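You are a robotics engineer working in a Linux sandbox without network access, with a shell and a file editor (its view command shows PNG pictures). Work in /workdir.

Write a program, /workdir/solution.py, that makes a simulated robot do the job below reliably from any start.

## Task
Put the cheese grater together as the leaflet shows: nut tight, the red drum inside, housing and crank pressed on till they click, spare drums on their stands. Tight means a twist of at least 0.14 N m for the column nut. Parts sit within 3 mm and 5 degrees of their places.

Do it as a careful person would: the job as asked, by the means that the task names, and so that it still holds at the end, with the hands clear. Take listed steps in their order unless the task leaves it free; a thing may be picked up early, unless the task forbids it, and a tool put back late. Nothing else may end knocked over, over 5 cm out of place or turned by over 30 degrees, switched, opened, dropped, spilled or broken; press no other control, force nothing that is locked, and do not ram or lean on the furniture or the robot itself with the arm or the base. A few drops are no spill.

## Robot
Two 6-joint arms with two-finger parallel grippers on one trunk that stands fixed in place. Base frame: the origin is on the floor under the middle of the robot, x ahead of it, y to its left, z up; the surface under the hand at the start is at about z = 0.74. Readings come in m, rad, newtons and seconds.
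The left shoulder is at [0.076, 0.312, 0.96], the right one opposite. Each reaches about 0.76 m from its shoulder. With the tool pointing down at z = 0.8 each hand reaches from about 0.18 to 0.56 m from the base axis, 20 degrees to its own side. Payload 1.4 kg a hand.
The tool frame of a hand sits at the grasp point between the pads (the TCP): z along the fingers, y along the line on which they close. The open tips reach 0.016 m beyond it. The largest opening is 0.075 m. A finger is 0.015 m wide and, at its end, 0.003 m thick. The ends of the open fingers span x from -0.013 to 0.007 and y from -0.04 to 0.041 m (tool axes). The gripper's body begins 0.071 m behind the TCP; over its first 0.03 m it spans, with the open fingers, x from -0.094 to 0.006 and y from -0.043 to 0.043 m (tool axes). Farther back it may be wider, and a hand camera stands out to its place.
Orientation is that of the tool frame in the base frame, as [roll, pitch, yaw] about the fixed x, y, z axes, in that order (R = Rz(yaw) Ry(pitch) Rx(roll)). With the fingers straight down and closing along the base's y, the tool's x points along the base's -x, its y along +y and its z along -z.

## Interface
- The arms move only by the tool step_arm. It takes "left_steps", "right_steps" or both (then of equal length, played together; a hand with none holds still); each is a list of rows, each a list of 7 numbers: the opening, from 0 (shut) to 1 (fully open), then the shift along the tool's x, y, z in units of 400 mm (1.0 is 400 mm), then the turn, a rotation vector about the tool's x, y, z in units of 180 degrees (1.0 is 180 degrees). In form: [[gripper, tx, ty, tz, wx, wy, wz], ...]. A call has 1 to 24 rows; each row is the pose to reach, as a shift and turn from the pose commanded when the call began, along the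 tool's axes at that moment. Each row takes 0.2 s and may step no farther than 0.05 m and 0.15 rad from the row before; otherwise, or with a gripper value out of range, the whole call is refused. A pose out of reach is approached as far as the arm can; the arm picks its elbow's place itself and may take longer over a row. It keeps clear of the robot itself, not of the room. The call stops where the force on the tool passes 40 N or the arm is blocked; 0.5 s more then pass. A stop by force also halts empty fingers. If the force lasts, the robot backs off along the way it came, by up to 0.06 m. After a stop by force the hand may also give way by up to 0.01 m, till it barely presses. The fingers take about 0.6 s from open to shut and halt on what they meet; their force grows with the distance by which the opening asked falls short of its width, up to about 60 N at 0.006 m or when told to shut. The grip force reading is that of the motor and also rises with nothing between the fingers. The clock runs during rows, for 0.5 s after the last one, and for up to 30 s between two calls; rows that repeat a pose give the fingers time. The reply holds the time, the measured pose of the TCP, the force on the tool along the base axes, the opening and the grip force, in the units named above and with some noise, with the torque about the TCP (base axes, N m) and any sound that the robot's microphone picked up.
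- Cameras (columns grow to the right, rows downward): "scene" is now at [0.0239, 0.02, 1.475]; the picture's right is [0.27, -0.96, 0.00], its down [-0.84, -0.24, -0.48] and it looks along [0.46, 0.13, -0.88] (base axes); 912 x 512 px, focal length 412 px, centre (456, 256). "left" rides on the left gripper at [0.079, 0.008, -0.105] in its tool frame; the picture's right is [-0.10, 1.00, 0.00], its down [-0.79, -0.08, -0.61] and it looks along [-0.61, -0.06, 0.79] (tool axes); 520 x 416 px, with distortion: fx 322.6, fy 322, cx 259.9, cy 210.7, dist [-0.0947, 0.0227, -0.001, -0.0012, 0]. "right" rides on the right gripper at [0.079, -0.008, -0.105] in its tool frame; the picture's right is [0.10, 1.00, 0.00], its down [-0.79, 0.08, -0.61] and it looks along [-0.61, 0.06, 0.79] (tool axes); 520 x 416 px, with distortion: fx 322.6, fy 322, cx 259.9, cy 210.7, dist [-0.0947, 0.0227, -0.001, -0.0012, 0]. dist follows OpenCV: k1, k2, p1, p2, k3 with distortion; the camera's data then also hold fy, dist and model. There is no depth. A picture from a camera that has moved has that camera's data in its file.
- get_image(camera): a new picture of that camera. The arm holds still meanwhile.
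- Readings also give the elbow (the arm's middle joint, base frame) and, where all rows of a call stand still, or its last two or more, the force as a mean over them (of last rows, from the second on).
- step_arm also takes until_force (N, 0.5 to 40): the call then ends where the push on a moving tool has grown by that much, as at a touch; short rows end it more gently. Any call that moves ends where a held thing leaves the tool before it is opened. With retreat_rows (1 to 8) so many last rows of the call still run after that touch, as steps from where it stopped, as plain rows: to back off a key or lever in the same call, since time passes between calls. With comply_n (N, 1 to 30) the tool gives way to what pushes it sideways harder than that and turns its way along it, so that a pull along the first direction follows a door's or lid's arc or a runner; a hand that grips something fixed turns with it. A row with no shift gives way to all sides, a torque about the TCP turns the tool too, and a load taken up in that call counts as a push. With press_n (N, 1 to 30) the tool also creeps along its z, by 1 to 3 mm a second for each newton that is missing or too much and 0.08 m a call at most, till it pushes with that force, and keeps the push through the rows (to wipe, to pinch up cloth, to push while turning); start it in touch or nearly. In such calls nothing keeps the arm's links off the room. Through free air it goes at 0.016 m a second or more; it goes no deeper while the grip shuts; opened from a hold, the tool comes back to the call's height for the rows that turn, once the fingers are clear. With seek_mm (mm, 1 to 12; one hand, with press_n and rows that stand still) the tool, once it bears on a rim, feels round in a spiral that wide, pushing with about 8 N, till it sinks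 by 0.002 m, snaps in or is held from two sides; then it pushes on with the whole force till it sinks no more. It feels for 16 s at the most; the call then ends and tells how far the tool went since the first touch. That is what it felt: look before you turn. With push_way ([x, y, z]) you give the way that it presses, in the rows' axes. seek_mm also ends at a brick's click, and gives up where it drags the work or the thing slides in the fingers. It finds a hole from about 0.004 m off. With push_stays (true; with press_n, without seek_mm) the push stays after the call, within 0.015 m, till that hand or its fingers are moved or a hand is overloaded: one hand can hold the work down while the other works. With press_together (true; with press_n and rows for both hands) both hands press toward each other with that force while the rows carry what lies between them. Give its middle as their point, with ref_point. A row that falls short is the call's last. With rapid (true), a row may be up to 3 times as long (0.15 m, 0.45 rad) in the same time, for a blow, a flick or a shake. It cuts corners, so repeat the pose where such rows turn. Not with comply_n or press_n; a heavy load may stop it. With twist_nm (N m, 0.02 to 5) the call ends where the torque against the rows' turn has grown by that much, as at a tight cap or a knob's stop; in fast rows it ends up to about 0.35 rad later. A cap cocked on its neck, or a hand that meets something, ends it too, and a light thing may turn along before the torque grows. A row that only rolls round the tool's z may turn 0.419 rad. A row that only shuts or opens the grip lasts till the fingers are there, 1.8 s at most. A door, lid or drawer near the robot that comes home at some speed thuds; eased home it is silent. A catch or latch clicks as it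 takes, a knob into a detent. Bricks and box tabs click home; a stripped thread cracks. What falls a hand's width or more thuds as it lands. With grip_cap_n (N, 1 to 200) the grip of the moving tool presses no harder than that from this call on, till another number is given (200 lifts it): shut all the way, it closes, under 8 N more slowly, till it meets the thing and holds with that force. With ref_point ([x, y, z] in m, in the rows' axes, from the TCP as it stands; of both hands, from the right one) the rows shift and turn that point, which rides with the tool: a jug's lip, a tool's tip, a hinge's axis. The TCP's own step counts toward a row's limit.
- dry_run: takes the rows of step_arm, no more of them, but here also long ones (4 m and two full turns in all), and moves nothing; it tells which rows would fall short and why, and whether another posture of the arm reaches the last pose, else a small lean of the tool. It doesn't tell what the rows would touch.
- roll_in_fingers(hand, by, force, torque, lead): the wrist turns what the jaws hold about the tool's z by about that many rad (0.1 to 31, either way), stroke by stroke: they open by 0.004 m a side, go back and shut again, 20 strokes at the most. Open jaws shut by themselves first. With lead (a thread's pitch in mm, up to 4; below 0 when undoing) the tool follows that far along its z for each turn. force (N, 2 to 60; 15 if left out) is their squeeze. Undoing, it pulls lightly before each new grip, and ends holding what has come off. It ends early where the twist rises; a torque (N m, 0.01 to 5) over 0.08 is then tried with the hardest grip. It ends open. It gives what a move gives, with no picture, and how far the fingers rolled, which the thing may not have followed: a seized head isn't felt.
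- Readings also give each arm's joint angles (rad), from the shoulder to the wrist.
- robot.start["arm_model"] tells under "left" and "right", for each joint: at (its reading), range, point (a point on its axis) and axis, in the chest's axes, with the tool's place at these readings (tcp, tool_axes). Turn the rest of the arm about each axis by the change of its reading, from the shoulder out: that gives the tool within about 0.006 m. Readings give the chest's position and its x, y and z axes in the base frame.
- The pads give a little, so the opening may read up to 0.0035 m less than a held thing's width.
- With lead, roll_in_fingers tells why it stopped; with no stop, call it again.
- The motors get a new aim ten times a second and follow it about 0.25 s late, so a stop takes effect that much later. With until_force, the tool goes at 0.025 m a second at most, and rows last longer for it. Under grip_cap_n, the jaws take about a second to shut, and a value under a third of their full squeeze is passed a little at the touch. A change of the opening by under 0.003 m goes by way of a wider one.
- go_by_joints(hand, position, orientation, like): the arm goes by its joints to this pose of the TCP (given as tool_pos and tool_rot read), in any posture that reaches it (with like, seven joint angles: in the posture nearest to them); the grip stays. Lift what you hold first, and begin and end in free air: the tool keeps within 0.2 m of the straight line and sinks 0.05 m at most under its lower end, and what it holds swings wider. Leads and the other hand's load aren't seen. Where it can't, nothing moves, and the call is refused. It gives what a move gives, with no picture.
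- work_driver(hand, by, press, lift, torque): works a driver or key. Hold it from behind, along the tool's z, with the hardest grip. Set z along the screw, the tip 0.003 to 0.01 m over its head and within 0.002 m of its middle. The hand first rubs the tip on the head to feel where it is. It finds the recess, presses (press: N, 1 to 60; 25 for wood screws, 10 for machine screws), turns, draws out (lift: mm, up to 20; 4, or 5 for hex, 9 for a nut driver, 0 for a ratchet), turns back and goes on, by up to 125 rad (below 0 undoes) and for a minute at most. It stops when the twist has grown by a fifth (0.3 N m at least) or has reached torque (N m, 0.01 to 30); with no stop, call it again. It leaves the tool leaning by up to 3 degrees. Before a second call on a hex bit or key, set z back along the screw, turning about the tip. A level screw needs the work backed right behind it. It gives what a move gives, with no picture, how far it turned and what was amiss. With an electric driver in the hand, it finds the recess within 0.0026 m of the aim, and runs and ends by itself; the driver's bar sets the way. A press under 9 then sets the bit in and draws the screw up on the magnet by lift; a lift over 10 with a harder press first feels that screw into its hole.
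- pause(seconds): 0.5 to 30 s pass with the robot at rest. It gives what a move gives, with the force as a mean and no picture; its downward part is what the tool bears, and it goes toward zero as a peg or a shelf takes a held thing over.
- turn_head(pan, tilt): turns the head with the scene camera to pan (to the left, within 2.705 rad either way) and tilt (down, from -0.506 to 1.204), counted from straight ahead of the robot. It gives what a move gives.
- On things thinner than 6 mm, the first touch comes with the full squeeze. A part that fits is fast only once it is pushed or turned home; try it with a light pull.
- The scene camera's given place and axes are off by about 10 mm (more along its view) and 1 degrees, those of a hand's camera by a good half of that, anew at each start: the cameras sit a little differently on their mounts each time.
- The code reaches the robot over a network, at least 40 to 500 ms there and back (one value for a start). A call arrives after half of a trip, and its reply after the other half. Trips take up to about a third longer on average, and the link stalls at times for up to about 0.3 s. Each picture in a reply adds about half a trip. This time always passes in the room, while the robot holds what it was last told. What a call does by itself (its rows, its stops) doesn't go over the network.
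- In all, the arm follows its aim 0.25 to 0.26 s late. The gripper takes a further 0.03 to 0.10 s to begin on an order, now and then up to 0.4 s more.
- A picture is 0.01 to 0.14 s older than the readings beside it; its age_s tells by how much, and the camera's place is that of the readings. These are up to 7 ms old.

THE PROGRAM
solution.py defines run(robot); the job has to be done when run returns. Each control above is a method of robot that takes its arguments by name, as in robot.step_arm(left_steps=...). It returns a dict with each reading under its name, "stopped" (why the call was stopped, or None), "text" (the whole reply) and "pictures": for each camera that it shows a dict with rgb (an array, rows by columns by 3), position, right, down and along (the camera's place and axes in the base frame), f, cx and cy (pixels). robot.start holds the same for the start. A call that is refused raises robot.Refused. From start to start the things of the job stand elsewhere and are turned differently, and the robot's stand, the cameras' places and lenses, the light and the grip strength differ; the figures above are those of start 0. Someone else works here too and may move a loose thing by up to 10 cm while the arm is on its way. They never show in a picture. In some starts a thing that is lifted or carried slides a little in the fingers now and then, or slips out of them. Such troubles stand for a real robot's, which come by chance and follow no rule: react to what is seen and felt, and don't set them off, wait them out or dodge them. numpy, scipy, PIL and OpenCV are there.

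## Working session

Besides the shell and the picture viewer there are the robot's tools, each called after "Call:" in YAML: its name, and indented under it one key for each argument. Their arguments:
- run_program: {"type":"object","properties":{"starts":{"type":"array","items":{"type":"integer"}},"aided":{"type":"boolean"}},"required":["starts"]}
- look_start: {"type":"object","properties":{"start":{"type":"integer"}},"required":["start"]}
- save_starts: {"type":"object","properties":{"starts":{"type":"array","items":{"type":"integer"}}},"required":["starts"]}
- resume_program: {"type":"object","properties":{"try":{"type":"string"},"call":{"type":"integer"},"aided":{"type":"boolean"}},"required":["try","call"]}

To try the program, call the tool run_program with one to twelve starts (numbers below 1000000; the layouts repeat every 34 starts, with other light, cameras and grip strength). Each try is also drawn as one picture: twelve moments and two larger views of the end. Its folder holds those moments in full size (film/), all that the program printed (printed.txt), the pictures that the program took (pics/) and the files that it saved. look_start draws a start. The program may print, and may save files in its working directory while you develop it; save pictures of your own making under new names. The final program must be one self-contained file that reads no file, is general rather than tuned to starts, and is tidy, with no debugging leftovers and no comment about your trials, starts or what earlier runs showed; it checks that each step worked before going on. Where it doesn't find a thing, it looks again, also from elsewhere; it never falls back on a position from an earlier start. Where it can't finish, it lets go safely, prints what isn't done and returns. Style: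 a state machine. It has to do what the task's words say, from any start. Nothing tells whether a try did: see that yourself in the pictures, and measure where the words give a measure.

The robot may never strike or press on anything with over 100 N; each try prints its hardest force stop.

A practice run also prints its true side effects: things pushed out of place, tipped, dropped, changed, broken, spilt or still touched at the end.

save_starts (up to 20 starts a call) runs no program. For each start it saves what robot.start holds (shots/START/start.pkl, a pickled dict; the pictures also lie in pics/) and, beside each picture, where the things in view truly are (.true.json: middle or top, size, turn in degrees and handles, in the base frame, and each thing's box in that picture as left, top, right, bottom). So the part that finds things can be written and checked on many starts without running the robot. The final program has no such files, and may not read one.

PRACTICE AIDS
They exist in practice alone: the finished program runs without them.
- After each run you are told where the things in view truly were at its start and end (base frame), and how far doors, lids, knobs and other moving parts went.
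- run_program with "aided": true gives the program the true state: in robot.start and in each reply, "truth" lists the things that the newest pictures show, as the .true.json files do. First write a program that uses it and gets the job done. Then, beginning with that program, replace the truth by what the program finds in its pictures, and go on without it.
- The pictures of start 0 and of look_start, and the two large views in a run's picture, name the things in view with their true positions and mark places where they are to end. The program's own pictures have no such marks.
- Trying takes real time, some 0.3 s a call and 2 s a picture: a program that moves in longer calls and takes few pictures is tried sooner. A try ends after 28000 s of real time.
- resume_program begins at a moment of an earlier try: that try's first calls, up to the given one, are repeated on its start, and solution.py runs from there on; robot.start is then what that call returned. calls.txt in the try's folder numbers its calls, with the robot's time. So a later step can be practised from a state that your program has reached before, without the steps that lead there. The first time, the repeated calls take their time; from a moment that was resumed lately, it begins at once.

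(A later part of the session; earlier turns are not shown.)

```bash
cd /workdir; ls; wc -l src/*.py; ls dev; ls runs | tail -8
```

```text
dev
pics
runs
shots
solution.py
src
start0
v
   189 src/a_math.py
   133 src/b_shape.py
   160 src/c_view.py
   160 src/d_kit.py
   167 src/e_belief.py
   134 src/f_track.py
    99 src/g_body.py
   308 src/h_world.py
   332 src/i_plan.py
   158 src/j_move.py
    96 src/k_eyes.py
   333 src/l_skill.py
   205 src/m_job.py
  2474 total
c1.py
c3.py
cut.sh
e1.py
e2.py
e3.py
e4.py
e5.py
e6.py
ed.py
fake.py
fr.py
geo.py
k0.py
lib.py
mk.py
mont.py
sfm.py
show.py
st.py
sum.py
sum.sh
t1.py
t10.py
t11.py
t12.py
t2.py
t3.py
t4.py
t5.py
t6.py
t7.py
t8.py
t9.py
tab.py
tail.py
x0.py
x1.py
x2.py
025_start47
025_start49
025_start53
026_start53
027_start53
028_start53
029_start53
030_start53
```

```bash
cd /workdir; cat src/a_math.py src/b_shape.py src/c_view.py src/d_kit.py
```

```text
import re
from itertools import product

import cv2
import numpy as np
from scipy.linalg import block_diag
from scipy.spatial import cKDTree
from scipy.spatial.transform import Rotation

DEG = np.pi / 180
MM = 1e-3
EX, EY, EZ = np.eye(3)
HANDS = ("left", "right")


# ----------------------------------------------------------------------------
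# Rigid motions
# ----------------------------------------------------------------------------

def unit(v):
    v = np.asarray(v, float)
    return v / (np.linalg.norm(v, axis=-1, keepdims=True) + 1e-12)


def norm(v):
    return float(np.linalg.norm(v))


def rot(w):
    return cv2.Rodrigues(np.asarray(w, float))[0]


def rotvec(R):
    return Rotation.from_matrix(R[:3, :3]).as_rotvec()


def pose(p=(0, 0, 0), R=None):
    T = np.eye(4)
    T[:3, 3] = p
    if R is not None:
        T[:3, :3] = R
    return T


def inv(T):
    return pose(-T[:3, :3].T @ T[:3, 3], T[:3, :3].T)


def apply(T, pts):
    if T.ndim == 3:
        return pts @ T[:, :3, :3].transpose(0, 2, 1) + T[:, None, :3, 3]
    return np.asarray(pts, float) @ T[:3, :3].T + T[:3, 3]


def shifted(T, d):
    T = T.copy()
    T[..., :3, 3] += d
    return T


def turned(T, w, about):
    R = rot(w)
    return pose(about + R @ (T[:3, 3] - about), R @ T[:3, :3])


def gap(A, B):
    """Shift and turn, in the common frame, that lead from pose A to pose B."""
    return np.r_[B[:3, 3] - A[:3, 3], rotvec(B[:3, :3] @ A[:3, :3].T)]


def nudged(T, d):
    return pose(T[:3, 3] + d[:3], rot(d[3:]) @ T[:3, :3])


def carry(d):
    """Maps a small motion about one point to the same motion about a point that lies d away."""
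    A = np.eye(6)
    A[:3, 3:] = [[0, d[2], -d[1]], [-d[2], 0, d[0]], [d[1], -d[0], 0]]
    return A


def both(R):
    """Applies a rotation to the shift and to the turn of a small motion."""
    A = np.zeros((6, 6))
    A[:3, :3] = A[3:, 3:] = R[:3, :3]
    return A


def spread(shift, turn):
    """Covariance of a small motion, from deviations in mm and degrees."""
    return np.diag(np.r_[np.ones(3) * shift * MM, np.ones(3) * turn * DEG] ** 2)


def ramp(x, zero, one):
    return np.clip((x - zero) / (one - zero), 0, 1)


def wrap(a):
    return (a + np.pi) % (2 * np.pi) - np.pi


def frame_z(z, x_hint=None):
    """A rotation whose third column is z and whose first is near x_hint."""
    z = unit(z)
    if x_hint is None:
        x_hint = EX if abs(z[0]) < 0.9 else EY
    y = unit(np.cross(z, x_hint))
    return np.column_stack([np.cross(y, z), y, z])


# ----------------------------------------------------------------------------
# Arm kinematics
# ----------------------------------------------------------------------------

class Chain:
    """Forward and closed-form inverse kinematics of one arm, from its arm_model."""

    USED = [0, 1, 3, 4, 5, 6]

    def __init__(self, model, chest):
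        back = pose(chest)
        points, axes = [], []
        for i in self.USED:
            a, p = unit(model["axis"][i]), np.array(model["point"][i])
            points.append(apply(back, p))
            axes.append(np.round(back[:3, :3] @ a))
            back = back @ turned(np.eye(4), -a * model["at"][i], p)
        self.points, self.axes = np.array(points), np.array(axes)
        self.home = back @ pose(model["tcp"], np.array(model["tool_axes"]).T)
        self.home[:3, :3] = np.round(self.home[:3, :3])
        self.low, self.high = np.array(model["range"])[self.USED].T
        p = self.points
        wrist = np.array([p[5][0], p[0][1], p[5][2]])
        self.wrist_in_tool = apply(inv(self.home), wrist)
        self.upper, self.fore = norm(p[2] - p[1]), norm(p[3] - p[2])
        self.crook = np.arctan2(p[3][0] - p[2][0], p[3][2] - p[2][2])
        self.neck = wrist[2] - p[3][2]
        self.sign = self.axes[0][2]

    def links(self, q):
        T, out = np.eye(4), []
        for a, p, angle in zip(self.axes, self.points, q):
            R = rot(a * angle)
            T = T @ pose(p - R @ p, R)
            out.append(T)
        return out

    def forward(self, q):
        return self.links(q)[-1] @ self.home

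    def elbow_and_wrist(self, q):
        """Places of the third and fourth joints for a stack of joint angles."""
        out = np.column_stack([np.cos(q[:, 0]), self.sign * np.sin(q[:, 0]), 0 * q[:, 0]])
        lean, slope = q[:, 1:2], q[:, 1:2] + q[:, 2:3] + self.crook
        shoulder = self.points[1] + (self.points[1, 0] - self.points[0, 0]) * (out - EX)
        elbow = shoulder + self.upper * (np.sin(lean) * out + np.cos(lean) * EZ)
        return elbow, elbow + self.fore * (np.sin(slope) * out + np.cos(slope) * EZ)

    def jacobian(self, q):
        """Shift of the TCP and turn of the tool, in the base frame, per joint angle."""
        links = self.links(q)
        tcp = (links[-1] @ self.home)[:3, 3]
        axes = np.array([T[:3, :3] @ a for T, a in zip(links, self.axes)])
        points = np.array([apply(T, p) for T, p in zip(links, self.points)])
        return np.vstack([np.cross(axes, tcp - points).T, axes.T])

    def inverse(self, T):
        """Joint angles for a stack of tool poses, and the room (rad) left to the nearest limit."""
        T = np.asarray(T).reshape(-1, 4, 4)
        p = self.points
        w = T[:, :3, :3] @ self.wrist_in_tool + T[:, :3, 3]
        yaw = np.arctan2(w[:, 1] - p[0][1], w[:, 0] - p[0][0])
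        c, s = np.cos(yaw), np.sin(yaw)
        x, z = T[:, :3, 0], T[:, :3, 2]
        z_out, z_side = c * z[:, 0] + s * z[:, 1], c * z[:, 1] - s * z[:, 0]
        pitch = np.arctan2(z_out, z[:, 2]) % (2 * np.pi)
        out = np.hypot(w[:, 0] - p[0][0], w[:, 1] - p[0][1]) - (p[1][0] - p[0][0]) - self.neck * np.sin(pitch)
        up = w[:, 2] - p[1][2] - self.neck * np.cos(pitch)
        cos_bend = (out ** 2 + up ** 2 - self.upper ** 2 - self.fore ** 2) / (2 * self.upper * self.fore)
        bend = np.arccos(np.clip(cos_bend, -1, 1))
        lean = np.arctan2(out, up) - np.arctan2(self.fore * np.sin(bend), self.upper + self.fore * np.cos(bend))
        x_unrolled = np.column_stack([c * np.cos(pitch), s * np.cos(pitch), -np.sin(pitch)])
        roll = np.arctan2((np.cross(x_unrolled, x) * z).sum(1), (x_unrolled * x).sum(1))
        elbow = bend - self.crook
        q = np.column_stack([self.sign * yaw, lean, elbow, wrap(pitch - lean - elbow),
                             np.arccos(np.clip(self.sign * z_side, -1, 1)), self.sign * roll])
        room = np.minimum(q - self.low, self.high - q).min(1)
        stretch = np.where(cos_bend < 1, bend, -np.sqrt(2 * np.abs(cos_bend - 1)))
        return q, np.minimum(room, 0.7 * (stretch - 0.34))


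# ----------------------------------------------------------------------------
# Meshes and the edges that they show
# ----------------------------------------------------------------------------

def lathe(profile, at=(0, 0, 0), R=None, sides=32):
    """Rings of a turned surface; profile rows are (radius, height) in mm, solid on their left."""
    a = (np.arange(sides) + 0.5) * 2 * np.pi / sides
    rings = [np.column_stack([r * np.cos(a), r * np.sin(a), np.full(sides, z)]) for r, z in profile]
    return apply(pose(at, R), np.array(rings)) * MM, "sharp" if sides <= 8 else "round"


def loft(profile, at=(0, 0, 0), R=None):
    """Rings of a surface with rounded corners; rows are (half x, half y, corner radius, height)."""
    a = np.concatenate([(k + np.linspace(0, 1, 5)) * np.pi / 2 for k in range(4)])
    sx, sy = np.repeat([1, -1, -1, 1], 5), np.repeat([1, 1, -1, -1], 5)
    rings = [np.column_stack([sx * (hx - r) + r * np.cos(a), sy * (hy - r) + r * np.sin(a), np.full(20, z)])
             for hx, hy, r, z in profile]
    return apply(pose(at, R), np.array(rings)) * MM, "boxy"


def block(hx, hy, r, z0, z1, at=(0, 0, 0), R=None):
    return loft([(0, 0, 0, z0), (hx, hy, r, z0), (hx, hy, r, z1), (0, 0, 0, z1)], at, R)


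class Mesh:
    """Triangles of a thing, and points along every edge of it that can show in a picture."""

    def __init__(self, surfaces, spacing=1.5 * MM):
        self.spacing = spacing
        vertices, triangles, edges = [], [], []
        for rings, kind in surfaces:
            n_rings, n = rings.shape[:2]
            index = sum(map(len, vertices)) + np.arange(n_rings * n).reshape(n_rings, n)
            vertices.append(rings.reshape(-1, 3))
            after, index_after = np.roll(rings, -1, 1), np.roll(index, -1, 1)
            normal = unit(np.cross(after[1:] - rings[:-1], rings[1:] - after[:-1]) / MM ** 2)
            triangles.append(np.stack([index[:-1], index_after[:-1], index_after[1:]], -1).reshape(-1, 3))
            triangles.append(np.stack([index[:-1], index_after[1:], index[1:]], -1).reshape(-1, 3))
            closed = np.allclose(rings[0], rings[-1])
            for i in range(n_rings - 1):
                for k in range(n):
                    here = normal[i, k]
                    if i or closed:
                        below = normal[i - 1, k]
                        edges.append((index[i, k], index_after[i, k], here, below, here, below))
                    flanks = (np.zeros(3), np.zeros(3))
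                    if kind == "sharp":
                        flanks = (here, normal[i, k - 1])
                    elif kind == "boxy" and k % 5 == 2 and norm(rings[i, k + 2] - rings[i, k - 2]) < 8 * MM:
                        flanks = (normal[i, k + 2], normal[i, k - 3])
                    if here @ normal[i, k - 1] < 0.9999:
                        edges.append((index[i, k], index[i + 1, k], here, normal[i, k - 1], *flanks))
        self.vertices = v = np.vstack(vertices)
        t = np.vstack(triangles)
        self.triangles = t[np.linalg.norm(np.cross(v[t[:, 1]] - v[t[:, 0]], v[t[:, 2]] - v[t[:, 0]]), axis=1) > 1e-8]
        self.middle = (v.min(0) + v.max(0)) / 2
        self.radius = np.linalg.norm(v - self.middle, axis=1).max()
        a, b = np.array([e[:2] for e in edges]).T
        length = np.linalg.norm(v[b] - v[a], axis=1)
        run = np.cumsum(length)
        along = np.arange(spacing / 2, run[-1], spacing)
        e = np.searchsorted(run, along)
        self.ends, self.share = (a[e], b[e]), (1 - (run[e] - along) / length[e])[:, None]
        self.points = v[a[e]] + (v[b[e]] - v[a[e]]) * self.share
        self.tangents = unit(v[b[e]] - v[a[e]])
        self.flanks = np.array([edge[2:] for edge in edges], np.float32)[e]
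        self.rank = (np.arange(len(e)) * 0.6180339887) % 1

    def skin(self, count):
        """Points strewn evenly over the surface, and its normals there."""
        rng = np.random.default_rng(0)
        corners = self.vertices[self.triangles]
        normals = np.cross(corners[:, 1] - corners[:, 0], corners[:, 2] - corners[:, 0])
        area = np.linalg.norm(normals, axis=1)
        i = rng.choice(len(area), count, p=area / area.sum())
        return np.einsum("nk,nkj->nj", rng.dirichlet(np.ones(3), count), corners[i]), normals[i] / area[i, None]

    def outline(self, eye, spacing):
        """Edge points that face an eye (own axes), and which of them lie on a silhouette."""
        i = np.flatnonzero(self.rank < self.spacing / spacing)
        facing = np.einsum("nkj,nj->nk", self.flanks[i], unit(eye - self.points[i]))
        rim = facing[:, 0] * facing[:, 1] < 0
        keep = rim | (facing[:, 2:].min(1) > 0.05)
        return i[keep], rim[keep]

    def hides(self, T, pts, slack=0.8 * MM):
        """Which points (camera axes) lie behind this mesh, placed at T in the camera's axes."""
        hidden = np.zeros(len(pts), bool)
        middle, rays = apply(T, self.middle), unit(pts)
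        far = np.linalg.norm(pts, axis=1)
        near = np.flatnonzero((middle @ middle - (rays @ middle) ** 2 < self.radius ** 2)
                              & (far > norm(middle) - self.radius))
        if not len(near):
            return hidden
        a, b, c = apply(T, self.vertices)[self.triangles.T]
        bc = np.cross(b, c)
        det = (a * bc).sum(1)
        front = det < -1e-12
        a, b, c, det = a[front], b[front], c[front], det[front, None]
        probe = (pts[near] - slack * rays[near]).T.astype(np.float32)
        u, v, w = ((m / det).astype(np.float32) @ probe for m in (bc[front], np.cross(c, a), np.cross(a, b)))
        hidden[near] = ((u >= 0) & (v >= 0) & (w >= 0) & (u + v + w > 1)).any(0)
        return hidden


class Solid:
    """A prism with rounded corners, for clearances; sizes are given in mm."""

    def __init__(self, hx, hy, r, z0, z1, at=(0, 0, 0), R=None):
        self.T = pose(np.array(at) * MM, R) @ pose([0, 0, (z0 + z1) / 2 * MM])
        self.half, self.r = np.array([hx - r, hy - r, (z1 - z0) / 2]) * MM, r * MM

    def samples(self):
        """Points on the rims of the prism and round its waist."""
        a = (np.arange(12) + 0.5) * np.pi / 6
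        ring = np.column_stack([np.cos(a), np.sin(a)])
        ring = self.r * ring + np.clip(1.5 * ring, -1, 1) * self.half[:2]
        return apply(self.T, [(*xy, z * self.half[2]) for z in (-1, 0, 1) for xy in ring])

    def beside(self, pts):
        """Signed distance of points, given in the prism's own axes, from its outline in plan."""
        x, y = np.abs(pts[..., 0]) - self.half[0], np.abs(pts[..., 1]) - self.half[1]
        return np.sqrt(np.maximum(x, 0) ** 2 + np.maximum(y, 0) ** 2) + np.minimum(np.maximum(x, y), 0) - self.r

    def distance(self, pts):
        flat, z = self.beside(pts), np.abs(pts[..., 2]) - self.half[2]
        return np.sqrt(np.maximum(flat, 0) ** 2 + np.maximum(z, 0) ** 2) + np.minimum(np.maximum(flat, z), 0)


def rod(r, z0, z1, at=(0, 0, 0), R=None):
    return Solid(r, r, r, z0, z1, at, R)


# ----------------------------------------------------------------------------
# Pictures
# ----------------------------------------------------------------------------

def sample(image, uv):
    uv = np.asarray(uv, np.float32)
    flat = uv if uv.ndim == 3 else uv[None]
    out = cv2.remap(image, flat[..., 0], flat[..., 1], cv2.INTER_LINEAR, borderMode=cv2.BORDER_REPLICATE)
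    return out if uv.ndim == 3 else out[0]


class View:
    """A picture with its lens, and its brightness and colour on a log scale."""

    def __init__(self, rgb, focal, centre, dist, camera):
        self.rgb, self.dist, self.camera = rgb, dist, camera
        self.focal, self.centre = focal, centre
        self.size = np.array(rgb.shape[1::-1])
        self.maps, self.smaller = {}, {1: self}
        smooth = cv2.GaussianBlur(self.rgb.astype(np.float32), (0, 0), 0.6)
        r, g, b = np.log(smooth + 8).transpose(2, 0, 1)
        self.tone = np.dstack([0.35 * r + 0.45 * g + 0.2 * b, r - g, g - b])
        local = cv2.GaussianBlur(smooth, (0, 0), 3) + 16
        self.gain = 1 / np.linalg.norm(local, axis=2)
        hue = local * self.gain[..., None]
        slopes = (cv2.Scharr(smooth, cv2.CV_32F, *order, scale=1 / 32) for order in ((1, 0), (0, 1)))
        self.du, self.dv = (4 * d - 3 * hue * (d * hue).sum(2, keepdims=True) for d in slopes)

    @classmethod
    def of(cls, picture, camera, rows=None):
< truncated lines 355-378 >
...2 * p1 * x * y + p2 * (rr + 2 * x * x),
                         y * gain + 2 * p2 * x * y + p1 * (rr + 2 * y * y)], -1) * self.focal + self.centre

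    def rays(self, uv):
        """Directions, in the camera's axes and with z = 1, in which pixels look."""
        uv = np.asarray(uv, float)
        xy = (uv - self.centre) / self.focal
        one = np.ones(xy.shape[:-1] + (1,))
        for _ in range(5):
            xy = xy + (uv - self.project(np.concatenate([xy, one], -1))) / self.focal
        return np.concatenate([xy, one], -1)

    def pixel(self, pts):
        return self.project(apply(inv(self.T), pts))

    def on_plane(self, uv, z):
        d = self.rays(uv) @ self.T[:3, :3].T
        return self.T[:3, 3] + d * ((z - self.T[2, 3]) / d[..., 2:])

    def shows(self, uv, border=4):
        return ((uv > border) & (uv < self.size - 1 - border)).all(-1)

    def colours(self):
        """Brightness, redness and yellowness beside those of the board."""
        return (self.tone - self.camera.cast.astype(np.float32)).transpose(2, 0, 1)

    def mask(self, z, test):
        """The pixels that look at points of a level plane which pass a test."""
        uv = np.stack(np.meshgrid(np.arange(1, self.size[0], 3), np.arange(1, self.size[1], 3)), -1)
        ok = test(self.on_plane(uv, z)) & (self.rays(uv) @ self.T[2, :3] * (z - self.T[2, 3]) > 0)
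        return cv2.resize(ok.astype(np.uint8), self.rgb.shape[1::-1], interpolation=cv2.INTER_NEAREST)

    def edges_across(self, uv, normal, reach, count=4):
        """Offsets (pixels) and strengths of the clearest edges along short lines across a contour."""
        steps = np.arange(-reach - 3, reach + 3.1, 0.5)
        line = uv[:, None] + steps[None, :, None] * normal[:, None]
        tangent = normal[:, None, ::-1] * [1, -1]
        slope = sum(sample(self.du, line + s * tangent) * normal[:, None, :1]
                    + sample(self.dv, line + s * tangent) * normal[:, None, 1:] for s in (-1.5, 0, 1.5)) / 3
        slope = np.linalg.norm(slope, axis=2)
        slope = (slope[:, :-2] + 2 * slope[:, 1:-1] + slope[:, 2:]) / 4
        before, here, after = slope[:, 4:-6], slope[:, 5:-5], slope[:, 6:-4]
        sharp = here - 0.8 * np.minimum(slope[:, :-10], slope[:, 10:])
        sharp = sharp * sample(self.gain, line[:, 6:-6])
        sharp = np.where((here >= before) & (here > after), np.maximum(sharp, 0), 0)
        best = np.argsort(-sharp, axis=1)[:, :count]
        before, here, after, sharp = (np.take_along_axis(m, best, 1) for m in (before, here, after, sharp))
        fine = 0.25 * (after - before) / np.maximum(2 * here - before - after, 1e-9)
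        return steps[6:-6][best] + np.clip(fine, -0.25, 0.25), sharp ** 2 / (sharp ** 2 + 0.025 ** 2)

    def edge_maps(self, spread):
        """For eight directions, how clear an edge lies within a few pixels of each place."""
        if spread not in self.maps:
            uu, uv, vv = ((a * b).sum(2) for a, b in ((self.du, self.du), (self.du, self.dv), (self.dv, self.dv)))
            uu, uv, vv = (cv2.GaussianBlur(m, (0, 0), 0.6) for m in (uu, uv, vv))
            slope = np.sqrt(np.hypot(uu - vv, 2 * uv))
            sharp = (slope - 0.8 * cv2.erode(slope, np.ones((5, 5), np.uint8))) * self.gain
            strength = sharp ** 2 / (sharp ** 2 + 0.035 ** 2)
            angle = 0.5 * np.arctan2(2 * uv, uu - vv)
            disc = cv2.getStructuringElement(cv2.MORPH_ELLIPSE, (2 * spread + 1,) * 2)
            maps = []
            for k in range(8):
                agree = np.cos(angle - np.float32(k * np.pi / 8)) ** 2
                agree = agree * agree
                m = cv2.GaussianBlur(cv2.dilate(strength * agree * agree * agree, disc), (0, 0), 0.4 + 0.4 * spread)
                maps.append(m - 0.5 * cv2.blur(m, (12 + 6 * spread + 1,) * 2))
            self.maps[spread] = np.array(maps, np.float32)
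        return self.maps[spread]

    def match(self, uv, normal, shifts, spread=2, weight=None):
        """How well a contour lies on the picture's edges at each of some shifts."""
        way = np.round(np.arctan2(normal[:, 1], normal[:, 0]) * 8 / np.pi).astype(int) % 8
        at = np.round(uv).astype(np.int32)[None] + np.asarray(shifts, np.int32)[:, None]
        u, v = np.clip(at[..., 0], 0, self.size[0] - 1), np.clip(at[..., 1], 0, self.size[1] - 1)
        found = self.edge_maps(spread)[way, v, u]
        found[(u != at[..., 0]) | (v != at[..., 1])] = 0.15
        return np.average(found, axis=1, weights=weight)


def square(reach, step):
    line = np.arange(-(reach // step), reach // step + 1) * step
    return np.stack(np.meshgrid(line, line), -1).reshape(-1, 2)


def rivals(uv, normal, pitch):
    """Offsets across a contour of the model edges beside each of its points, and their presence."""
    far, i = cKDTree(uv).query(uv, min(12, len(uv)), distance_upper_bound=9)
    found = np.isfinite(far)
    i = np.where(found, i, 0)
    d = uv[i] - uv[:, None]
    across = (d * normal[:, None]).sum(2)
    along = np.abs(d[..., 0] * normal[:, None, 1] - d[..., 1] * normal[:, None, 0])
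    parallel = (normal[i] * normal[:, None]).sum(2) ** 2 > 0.8
    return across, found & parallel & (along < 0.9 * pitch) & (np.abs(across) > 0.3 + 0.1 * along)


def pull(offsets, strengths, beside, sigma):
    """How far the picture's edges draw each contour point, and how surely."""
    across, present = beside
    own = np.exp(-0.5 * (offsets / sigma) ** 2)
    nearest = np.where(present[:, None], (offsets[..., None] - across[:, None]) ** 2, 1e4).min(2)
    mine = 1 / (1 + np.exp(np.clip((offsets ** 2 - nearest) / sigma ** 2, -30, 30)))
    w = strengths * own * mine
    total = w.sum(1)
    return (w * offsets).sum(1) / (total + 1e-9), total / ((strengths * own).sum(1) + 0.25)


# ----------------------------------------------------------------------------
# The kit: shapes in mm, each in its own axes with z up from its underside
# ----------------------------------------------------------------------------

TABLE = 0.74
ALONG_X = rot(EY * np.pi / 2)
ON_X, ON_Y, ANY = (0, 180), (90, 270), range(0, 360, 15)


class Grip:
    """A place for the pads, the headings of the line on which they close, and the width there.

    depth is how far from the fingertips the place lies; headings count about the z of `axes`.
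    A grip that is not `firm` serves to move a part on the board, but not to fit it.
    """

    def __init__(self, at, headings, width, depth, cost=0.0, axes=None, firm=True):
        self.T, self.headings, self.firm = pose(np.array(at) * MM, axes), headings, firm
        self.width, self.depth, self.cost = width * MM, depth * MM, cost

    def hand(self, heading, lean, flip):
        R = rot(EZ * (heading - 90) * DEG) @ rot(EY * (180 - lean) * DEG) @ rot(EZ * np.pi * flip)
        return self.T @ pose(R=R) @ pose([0.2 * self.depth, 0, self.depth - 16 * MM])


class Kind:
    """A shape: its mesh, its solids, its symmetry about z and the ways it can lie.

    fold is 0 for a round shape. A rest is the direction, in the shape's axes, that points down.
    """

    def __init__(self, surfaces, solids, fold=1, rests=(), grips=(), spacing=1.5, unpainted=(0, 0), lean_step=10):
        self.mesh = Mesh(surfaces, spacing * MM)
        pts, normals = self.mesh.skin(700)
        painted = (pts[:, 2] <= unpainted[0] * MM) | (pts[:, 2] >= unpainted[1] * MM)
        self.paint = pts[painted][:260], normals[painted][:260]
        self.solids, self.fold, self.grips, self.lean_step = solids, fold, grips, lean_step
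        self.hull = np.vstack([solid.samples() for solid in solids])
        self.rests = [frame_z(-unit(down)).T for down in rests]

    def ways_to_lie(self, step=20):
        """Every rest, turned about the vertical in steps as far as that makes a difference."""
        for R in self.rests:
            sweep = {0: 1, 1: 360, 2: 180}[self.fold] if abs(R[2, 2]) > 0.99 else 360
            yield from (rot(EZ * yaw * DEG) @ R for yaw in range(0, sweep, step))

    def laid(self, R, xy, floor):
        """The pose, turned by R, that has its middle over xy and its lowest point on the floor."""
        return pose([*(xy[:2] - (R @ self.mesh.middle)[:2]), floor - (self.mesh.vertices @ R[2]).min()], R)


def stand_at(x):
    return lathe([(22.3, 14), (22, 14), (22, 20.4), (18.9, 23.5), (0, 23.5)], (x, 44.3, 0))


BOARD = Kind(
    [block(430, 165, 1, 0, 12), block(430, 5.8, 1, 12, 35.3, (0, 159, 0))],
    [Solid(430, 165, 0, 0, 12), Solid(430, 6, 0, 0, 38, (0, 159, 0))],
    rests=[-EZ], spacing=6)
BASE = Kind(
    [loft([(130, 80, 20, 2), (130, 80, 20, 12.2), (128.2, 78.2, 18.2, 14), (0, 0, 0, 14)]),
     stand_at(-96), stand_at(-26),
     lathe([(25, 14), (29, 14), (29, 17.3), (27, 17.3), (25, 14)], (-24, -35, 0)),
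     loft([(22.4, 61.4, 1, 14), (26, 65, 3, 14), (26, 65, 3, 18), (24, 63, 1, 18), (22.4, 61.4, 1, 14)], (55, 6, 0)),
     lathe([(2.9, 14), (2.9, 32), (0, 32)], (55, 47, 0), sides=12)],
    [Solid(130, 80, 20, 0, 14), rod(22, 0, 24, (-96, 44.3, 0)), rod(22, 0, 24, (-26, 44.3, 0)),
     rod(29, 0, 18, (-24, -35, 0)), Solid(26, 65, 3, 0, 18, (55, 6, 0)), rod(3, 0, 32, (55, 47, 0))],
    rests=[-EZ])
COLUMN = Kind(
    [block(22, 61.1, 0.3, 0, 5.6), lathe([(3.7, 5.6), (3.4, 5.6), (3.4, 0)], (0, 41, 0), sides=16),
     loft([(17.3, 15.3, 4, 5.6), (17, 15, 4, 5.6), (17, 15, 4, 65.3), (12.5, 10.5, 2, 65.3), (12.5, 10.5, 2, 83.2),
           (10.5, 8.5, 1, 85.2), (0, 0, 0, 85.2)], (0, -41.3, 0))],
    [Solid(22, 61, 0, 0, 6), Solid(17, 15, 4, 0, 66, (0, -41, 0)), Solid(12.5, 10.5, 2, 0, 86, (0, -41, 0))],
    rests=[-EZ, (1, 0, 0.083), (-1, 0, 0.083), (0, -1, 0.083), (0, 0.652, 0.758)],
    grips=[Grip((0, -41, 52), ON_X, 34, 14), Grip((0, -41, 52), ON_Y, 30, 14)])
NUT = Kind(
    [lathe([(0, 0), (13.9, 0), (13.9, 16.1), (0, 18)])],
    [rod(14, 0, 18)],
    fold=0, rests=[-EZ, EX], grips=[Grip((0, 0, 11), range(0, 360, 5), 28, 6)], lean_step=5)
DRUM = Kind(
    [lathe([(0, 70.5), (23, 70.5), (23, 0), (29.1, 0), (29.1, 8.7), (26, 8.7), (26, 21.5), (26, 60), (26, 70.5),
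            (23.5, 74.6), (0, 74.6)]),
     lathe([(8.2, 74.6), (7.9, 74.6), (7.9, 82.9), (5.4, 82.9), (5.4, 97.6), (0, 97.6)], sides=16)],
    [rod(29, 0, 9), rod(26, 0, 75), rod(8, 0, 99)],
    fold=0, rests=[-EZ, (1, 0, 0.05)], unpainted=(20, 62),
    grips=[Grip((0, 0, 56), ANY, 52, 12), Grip((0, 0, 4), ANY, 58, 6, 0.5)])
SHAFT = Kind(
    [lathe([(5.77, 83.5), (5.77, 97.6), (0, 97.6)], R=rot(EZ * np.pi / 6), sides=6)], [rod(6, 83, 99)], spacing=0.5)
HOUSING = Kind(
    [lathe([(28.2, -36.9), (30.5, -36.9), (30.5, 36.9), (8, 36.9), (8, 34), (28.2, 34), (28.2, -36.9)],
           (0, 0, 50.7), ALONG_X),
     loft([(25.1, 22.2, 4.5, 71), (25.1, 22.2, 4.5, 96), (21.8, 18.9, 2, 96), (21.8, 18.9, 2, 73)], (-2.6, 0, 0)),
     loft([(14, 12.5, 2, 20), (14, 12.5, 2, 0), (17, 15.4, 3, 0), (17, 15.4, 3, 24.7)], (-2.6, 0, 0))],
    [rod(30.5, -37, 37, (0, 0, 51), ALONG_X), Solid(25, 22, 4, 51, 98, (-2.5, 0, 0)),
     Solid(17, 15, 3, 0, 51, (-2.5, 0, 0))],
    rests=[-EZ, EZ, EX, -EX, (0, 0.956, -0.292), (0, -0.956, -0.292), (0, 0.983, 0.182), (0, -0.983, 0.182)],
    grips=[Grip((-2.5, 0, 87), ON_Y, 44, 11), Grip((-2.5, 0, 94), ON_X, 50, 7, 0.3),
           Grip((-2.5, 0, 51), ON_Y, 61, 12, 0.4)])
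CRANK = Kind(
    [lathe([(0, 0), (11, 0), (11, 21), (0, 21)], sides=24), block(27.5, 6.5, 1, 15.5, 21, (27.5, 0, 0)),
     lathe([(0, 14.5), (11, 14.5), (11, 52.6), (7.5, 56), (0, 56)], (55, 0, 0), sides=24)],
    [rod(11, 0, 21), Solid(27.5, 6.5, 0, 15, 21, (27.5, 0, 0)), rod(11, 14.5, 56, (55, 0, 0))],
    rests=[-EY, EY],
    grips=[Grip((25, 0, 18.2), ON_X, 5.5, 5, axes=ALONG_X), Grip((55, 0, 38), ANY, 22, 7, firm=False)])
CHUTE = Kind(
    [loft([(25.4, 22.3, 4, 0), (28.7, 25.9, 7.8, 0), (28.7, 25.9, 7.8, 10)]),
     loft([(28.7, 25.9, 7.8, 10), (25.2, 22.2, 4.5, 54.1), (21.7, 18.7, 1.3, 54.1), (21.7, 18.7, 1.3, 11),
           (25.4, 22.3, 4, 11), (25.4, 22.3, 4, 0), (26, 23, 4, 0)])],
    [Solid(29, 26, 7, 0, 25), Solid(27, 24, 5, 0, 55)],
    fold=2, rests=[-EZ, EZ, (1, 0, 0.075), (0, 1, 0.075)],
    grips=[Grip((0, 0, 38), ON_X, 55, 12), Grip((0, 0, 38), ON_Y, 49, 12)])
PUSHER = Kind(
    [loft([(0, 0, 0, 0), (20, 17.9, 1.5, 0), (20, 17.9, 1.5, 60.3)]), block(25, 22.4, 3.5, 60.3, 63.1),
     lathe([(11.4, 63.1), (11.1, 63.1), (11.1, 80.1), (8.9, 82.3), (0, 82.3)], sides=24)],
    [Solid(20, 18, 1, 0, 61), Solid(25.5, 22.5, 3, 60, 64), rod(11, 0, 83)],
    fold=2, rests=[-EZ, (1, 0, -0.083), (0, 1, -0.075)],
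    grips=[Grip((0, 0, 76), ANY, 22, 7), Grip((0, 0, 40), ON_X, 40, 10, 0.3), Grip((0, 0, 40), ON_Y, 36, 10, 0.3)])
CUP = Kind(
    [lathe([(0, 0), (23.9, 0), (28.5, 51.3), (24.8, 51.3), (20.2, 4.7), (0, 4.7)])],
    [rod(25.5, 0, 52), rod(27, 17, 52), rod(28.5, 35, 52)],
    fold=0, rests=[-EZ, EZ, (1, 0, -0.088)], grips=[Grip((0, 0, 45), ANY, 57, 11)])
LEAN = rot(-EX * 30 * DEG)
LEAFLET = Kind([block(210, 1, 0.5, 0, 305, R=LEAN)], [Solid(220, 50, 0, 0, 315, (0, 45, -26), LEAN)],
               rests=[-EZ], spacing=6)

# A colour is log(red / green) and log(green / blue) beside the board's, and their deviations.
PALE, CLEAR, DARK, GREY = "pale", "clear", "dark", (-0.21, -0.39, 0.09, 0.13)
PURPLE, GREEN, BLUE = (0.17, -0.78, 0.18, 0.35), (-0.62, 0.3, 0.25, 0.35), (-0.58, -0.85, 0.3, 0.4)
RED, ORANGE, YELLOW = (0.98, 0.1, 0.35, 0.28), (0.5, 0.65, 0.15, 0.35), (0.12, 1.3, 0.12, 0.55)


class Step:
    """One step of the leaflet. Places are in mm in the base's axes: x to the right, y away, z up.

    The part goes on its support along `way` and may touch it over the last `stroke` of that way.
    It is brought to `hover` before that, and the hand lets go of it `short` of its seat.
    A part that clicks has to be pressed over the last `catch`. Only some `hands` can fit it.
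    """

    def __init__(self, kind, colour, support, seat, stroke, way=-EZ, turn=None, hover=12, short=0, catch=0,
                 hands=HANDS):
        self.kind, self.colour, self.support, self.hands = kind, colour, support, hands
        self.seat, self.way = pose(np.array(seat) * MM, turn), way
        self.stroke, self.hover, self.short, self.catch = stroke * MM, hover * MM, short * MM, catch * MM


KIT = {
    "column": Step(COLUMN, PALE, "base", (55, 6, 14), 18),
    "nut": Step(NUT, PURPLE, "base", (55, 47, 20), 12, short=6.5),
    "green drum": Step(DRUM, GREEN, "base", (-96, 44.3, 14.8), 10),
    "blue drum": Step(DRUM, BLUE, "base", (-26, 44.3, 14.8), 10),
    "housing": Step(HOUSING, PALE, "column", (57.6, -35.2, 80), 20, catch=5),
    "red drum": Step(DRUM, RED, "housing", (11.3, -35.2, 131), 66, EX, ALONG_X, hover=34, short=7, hands=["left"]),
    "crank": Step(CRANK, DARK, "housing", (95.5, -35.2, 131), 15, -EX, ALONG_X, catch=4, hands=["right"]),
    "chute": Step(CHUTE, CLEAR, "housing", (55, -35.2, 165.5), 10),
    "pusher": Step(PUSHER, ORANGE, "housing", (55, -35.2, 160), 61),
    "cup": Step(CUP, YELLOW, "base", (-24, -35, 14), 4),
}
```

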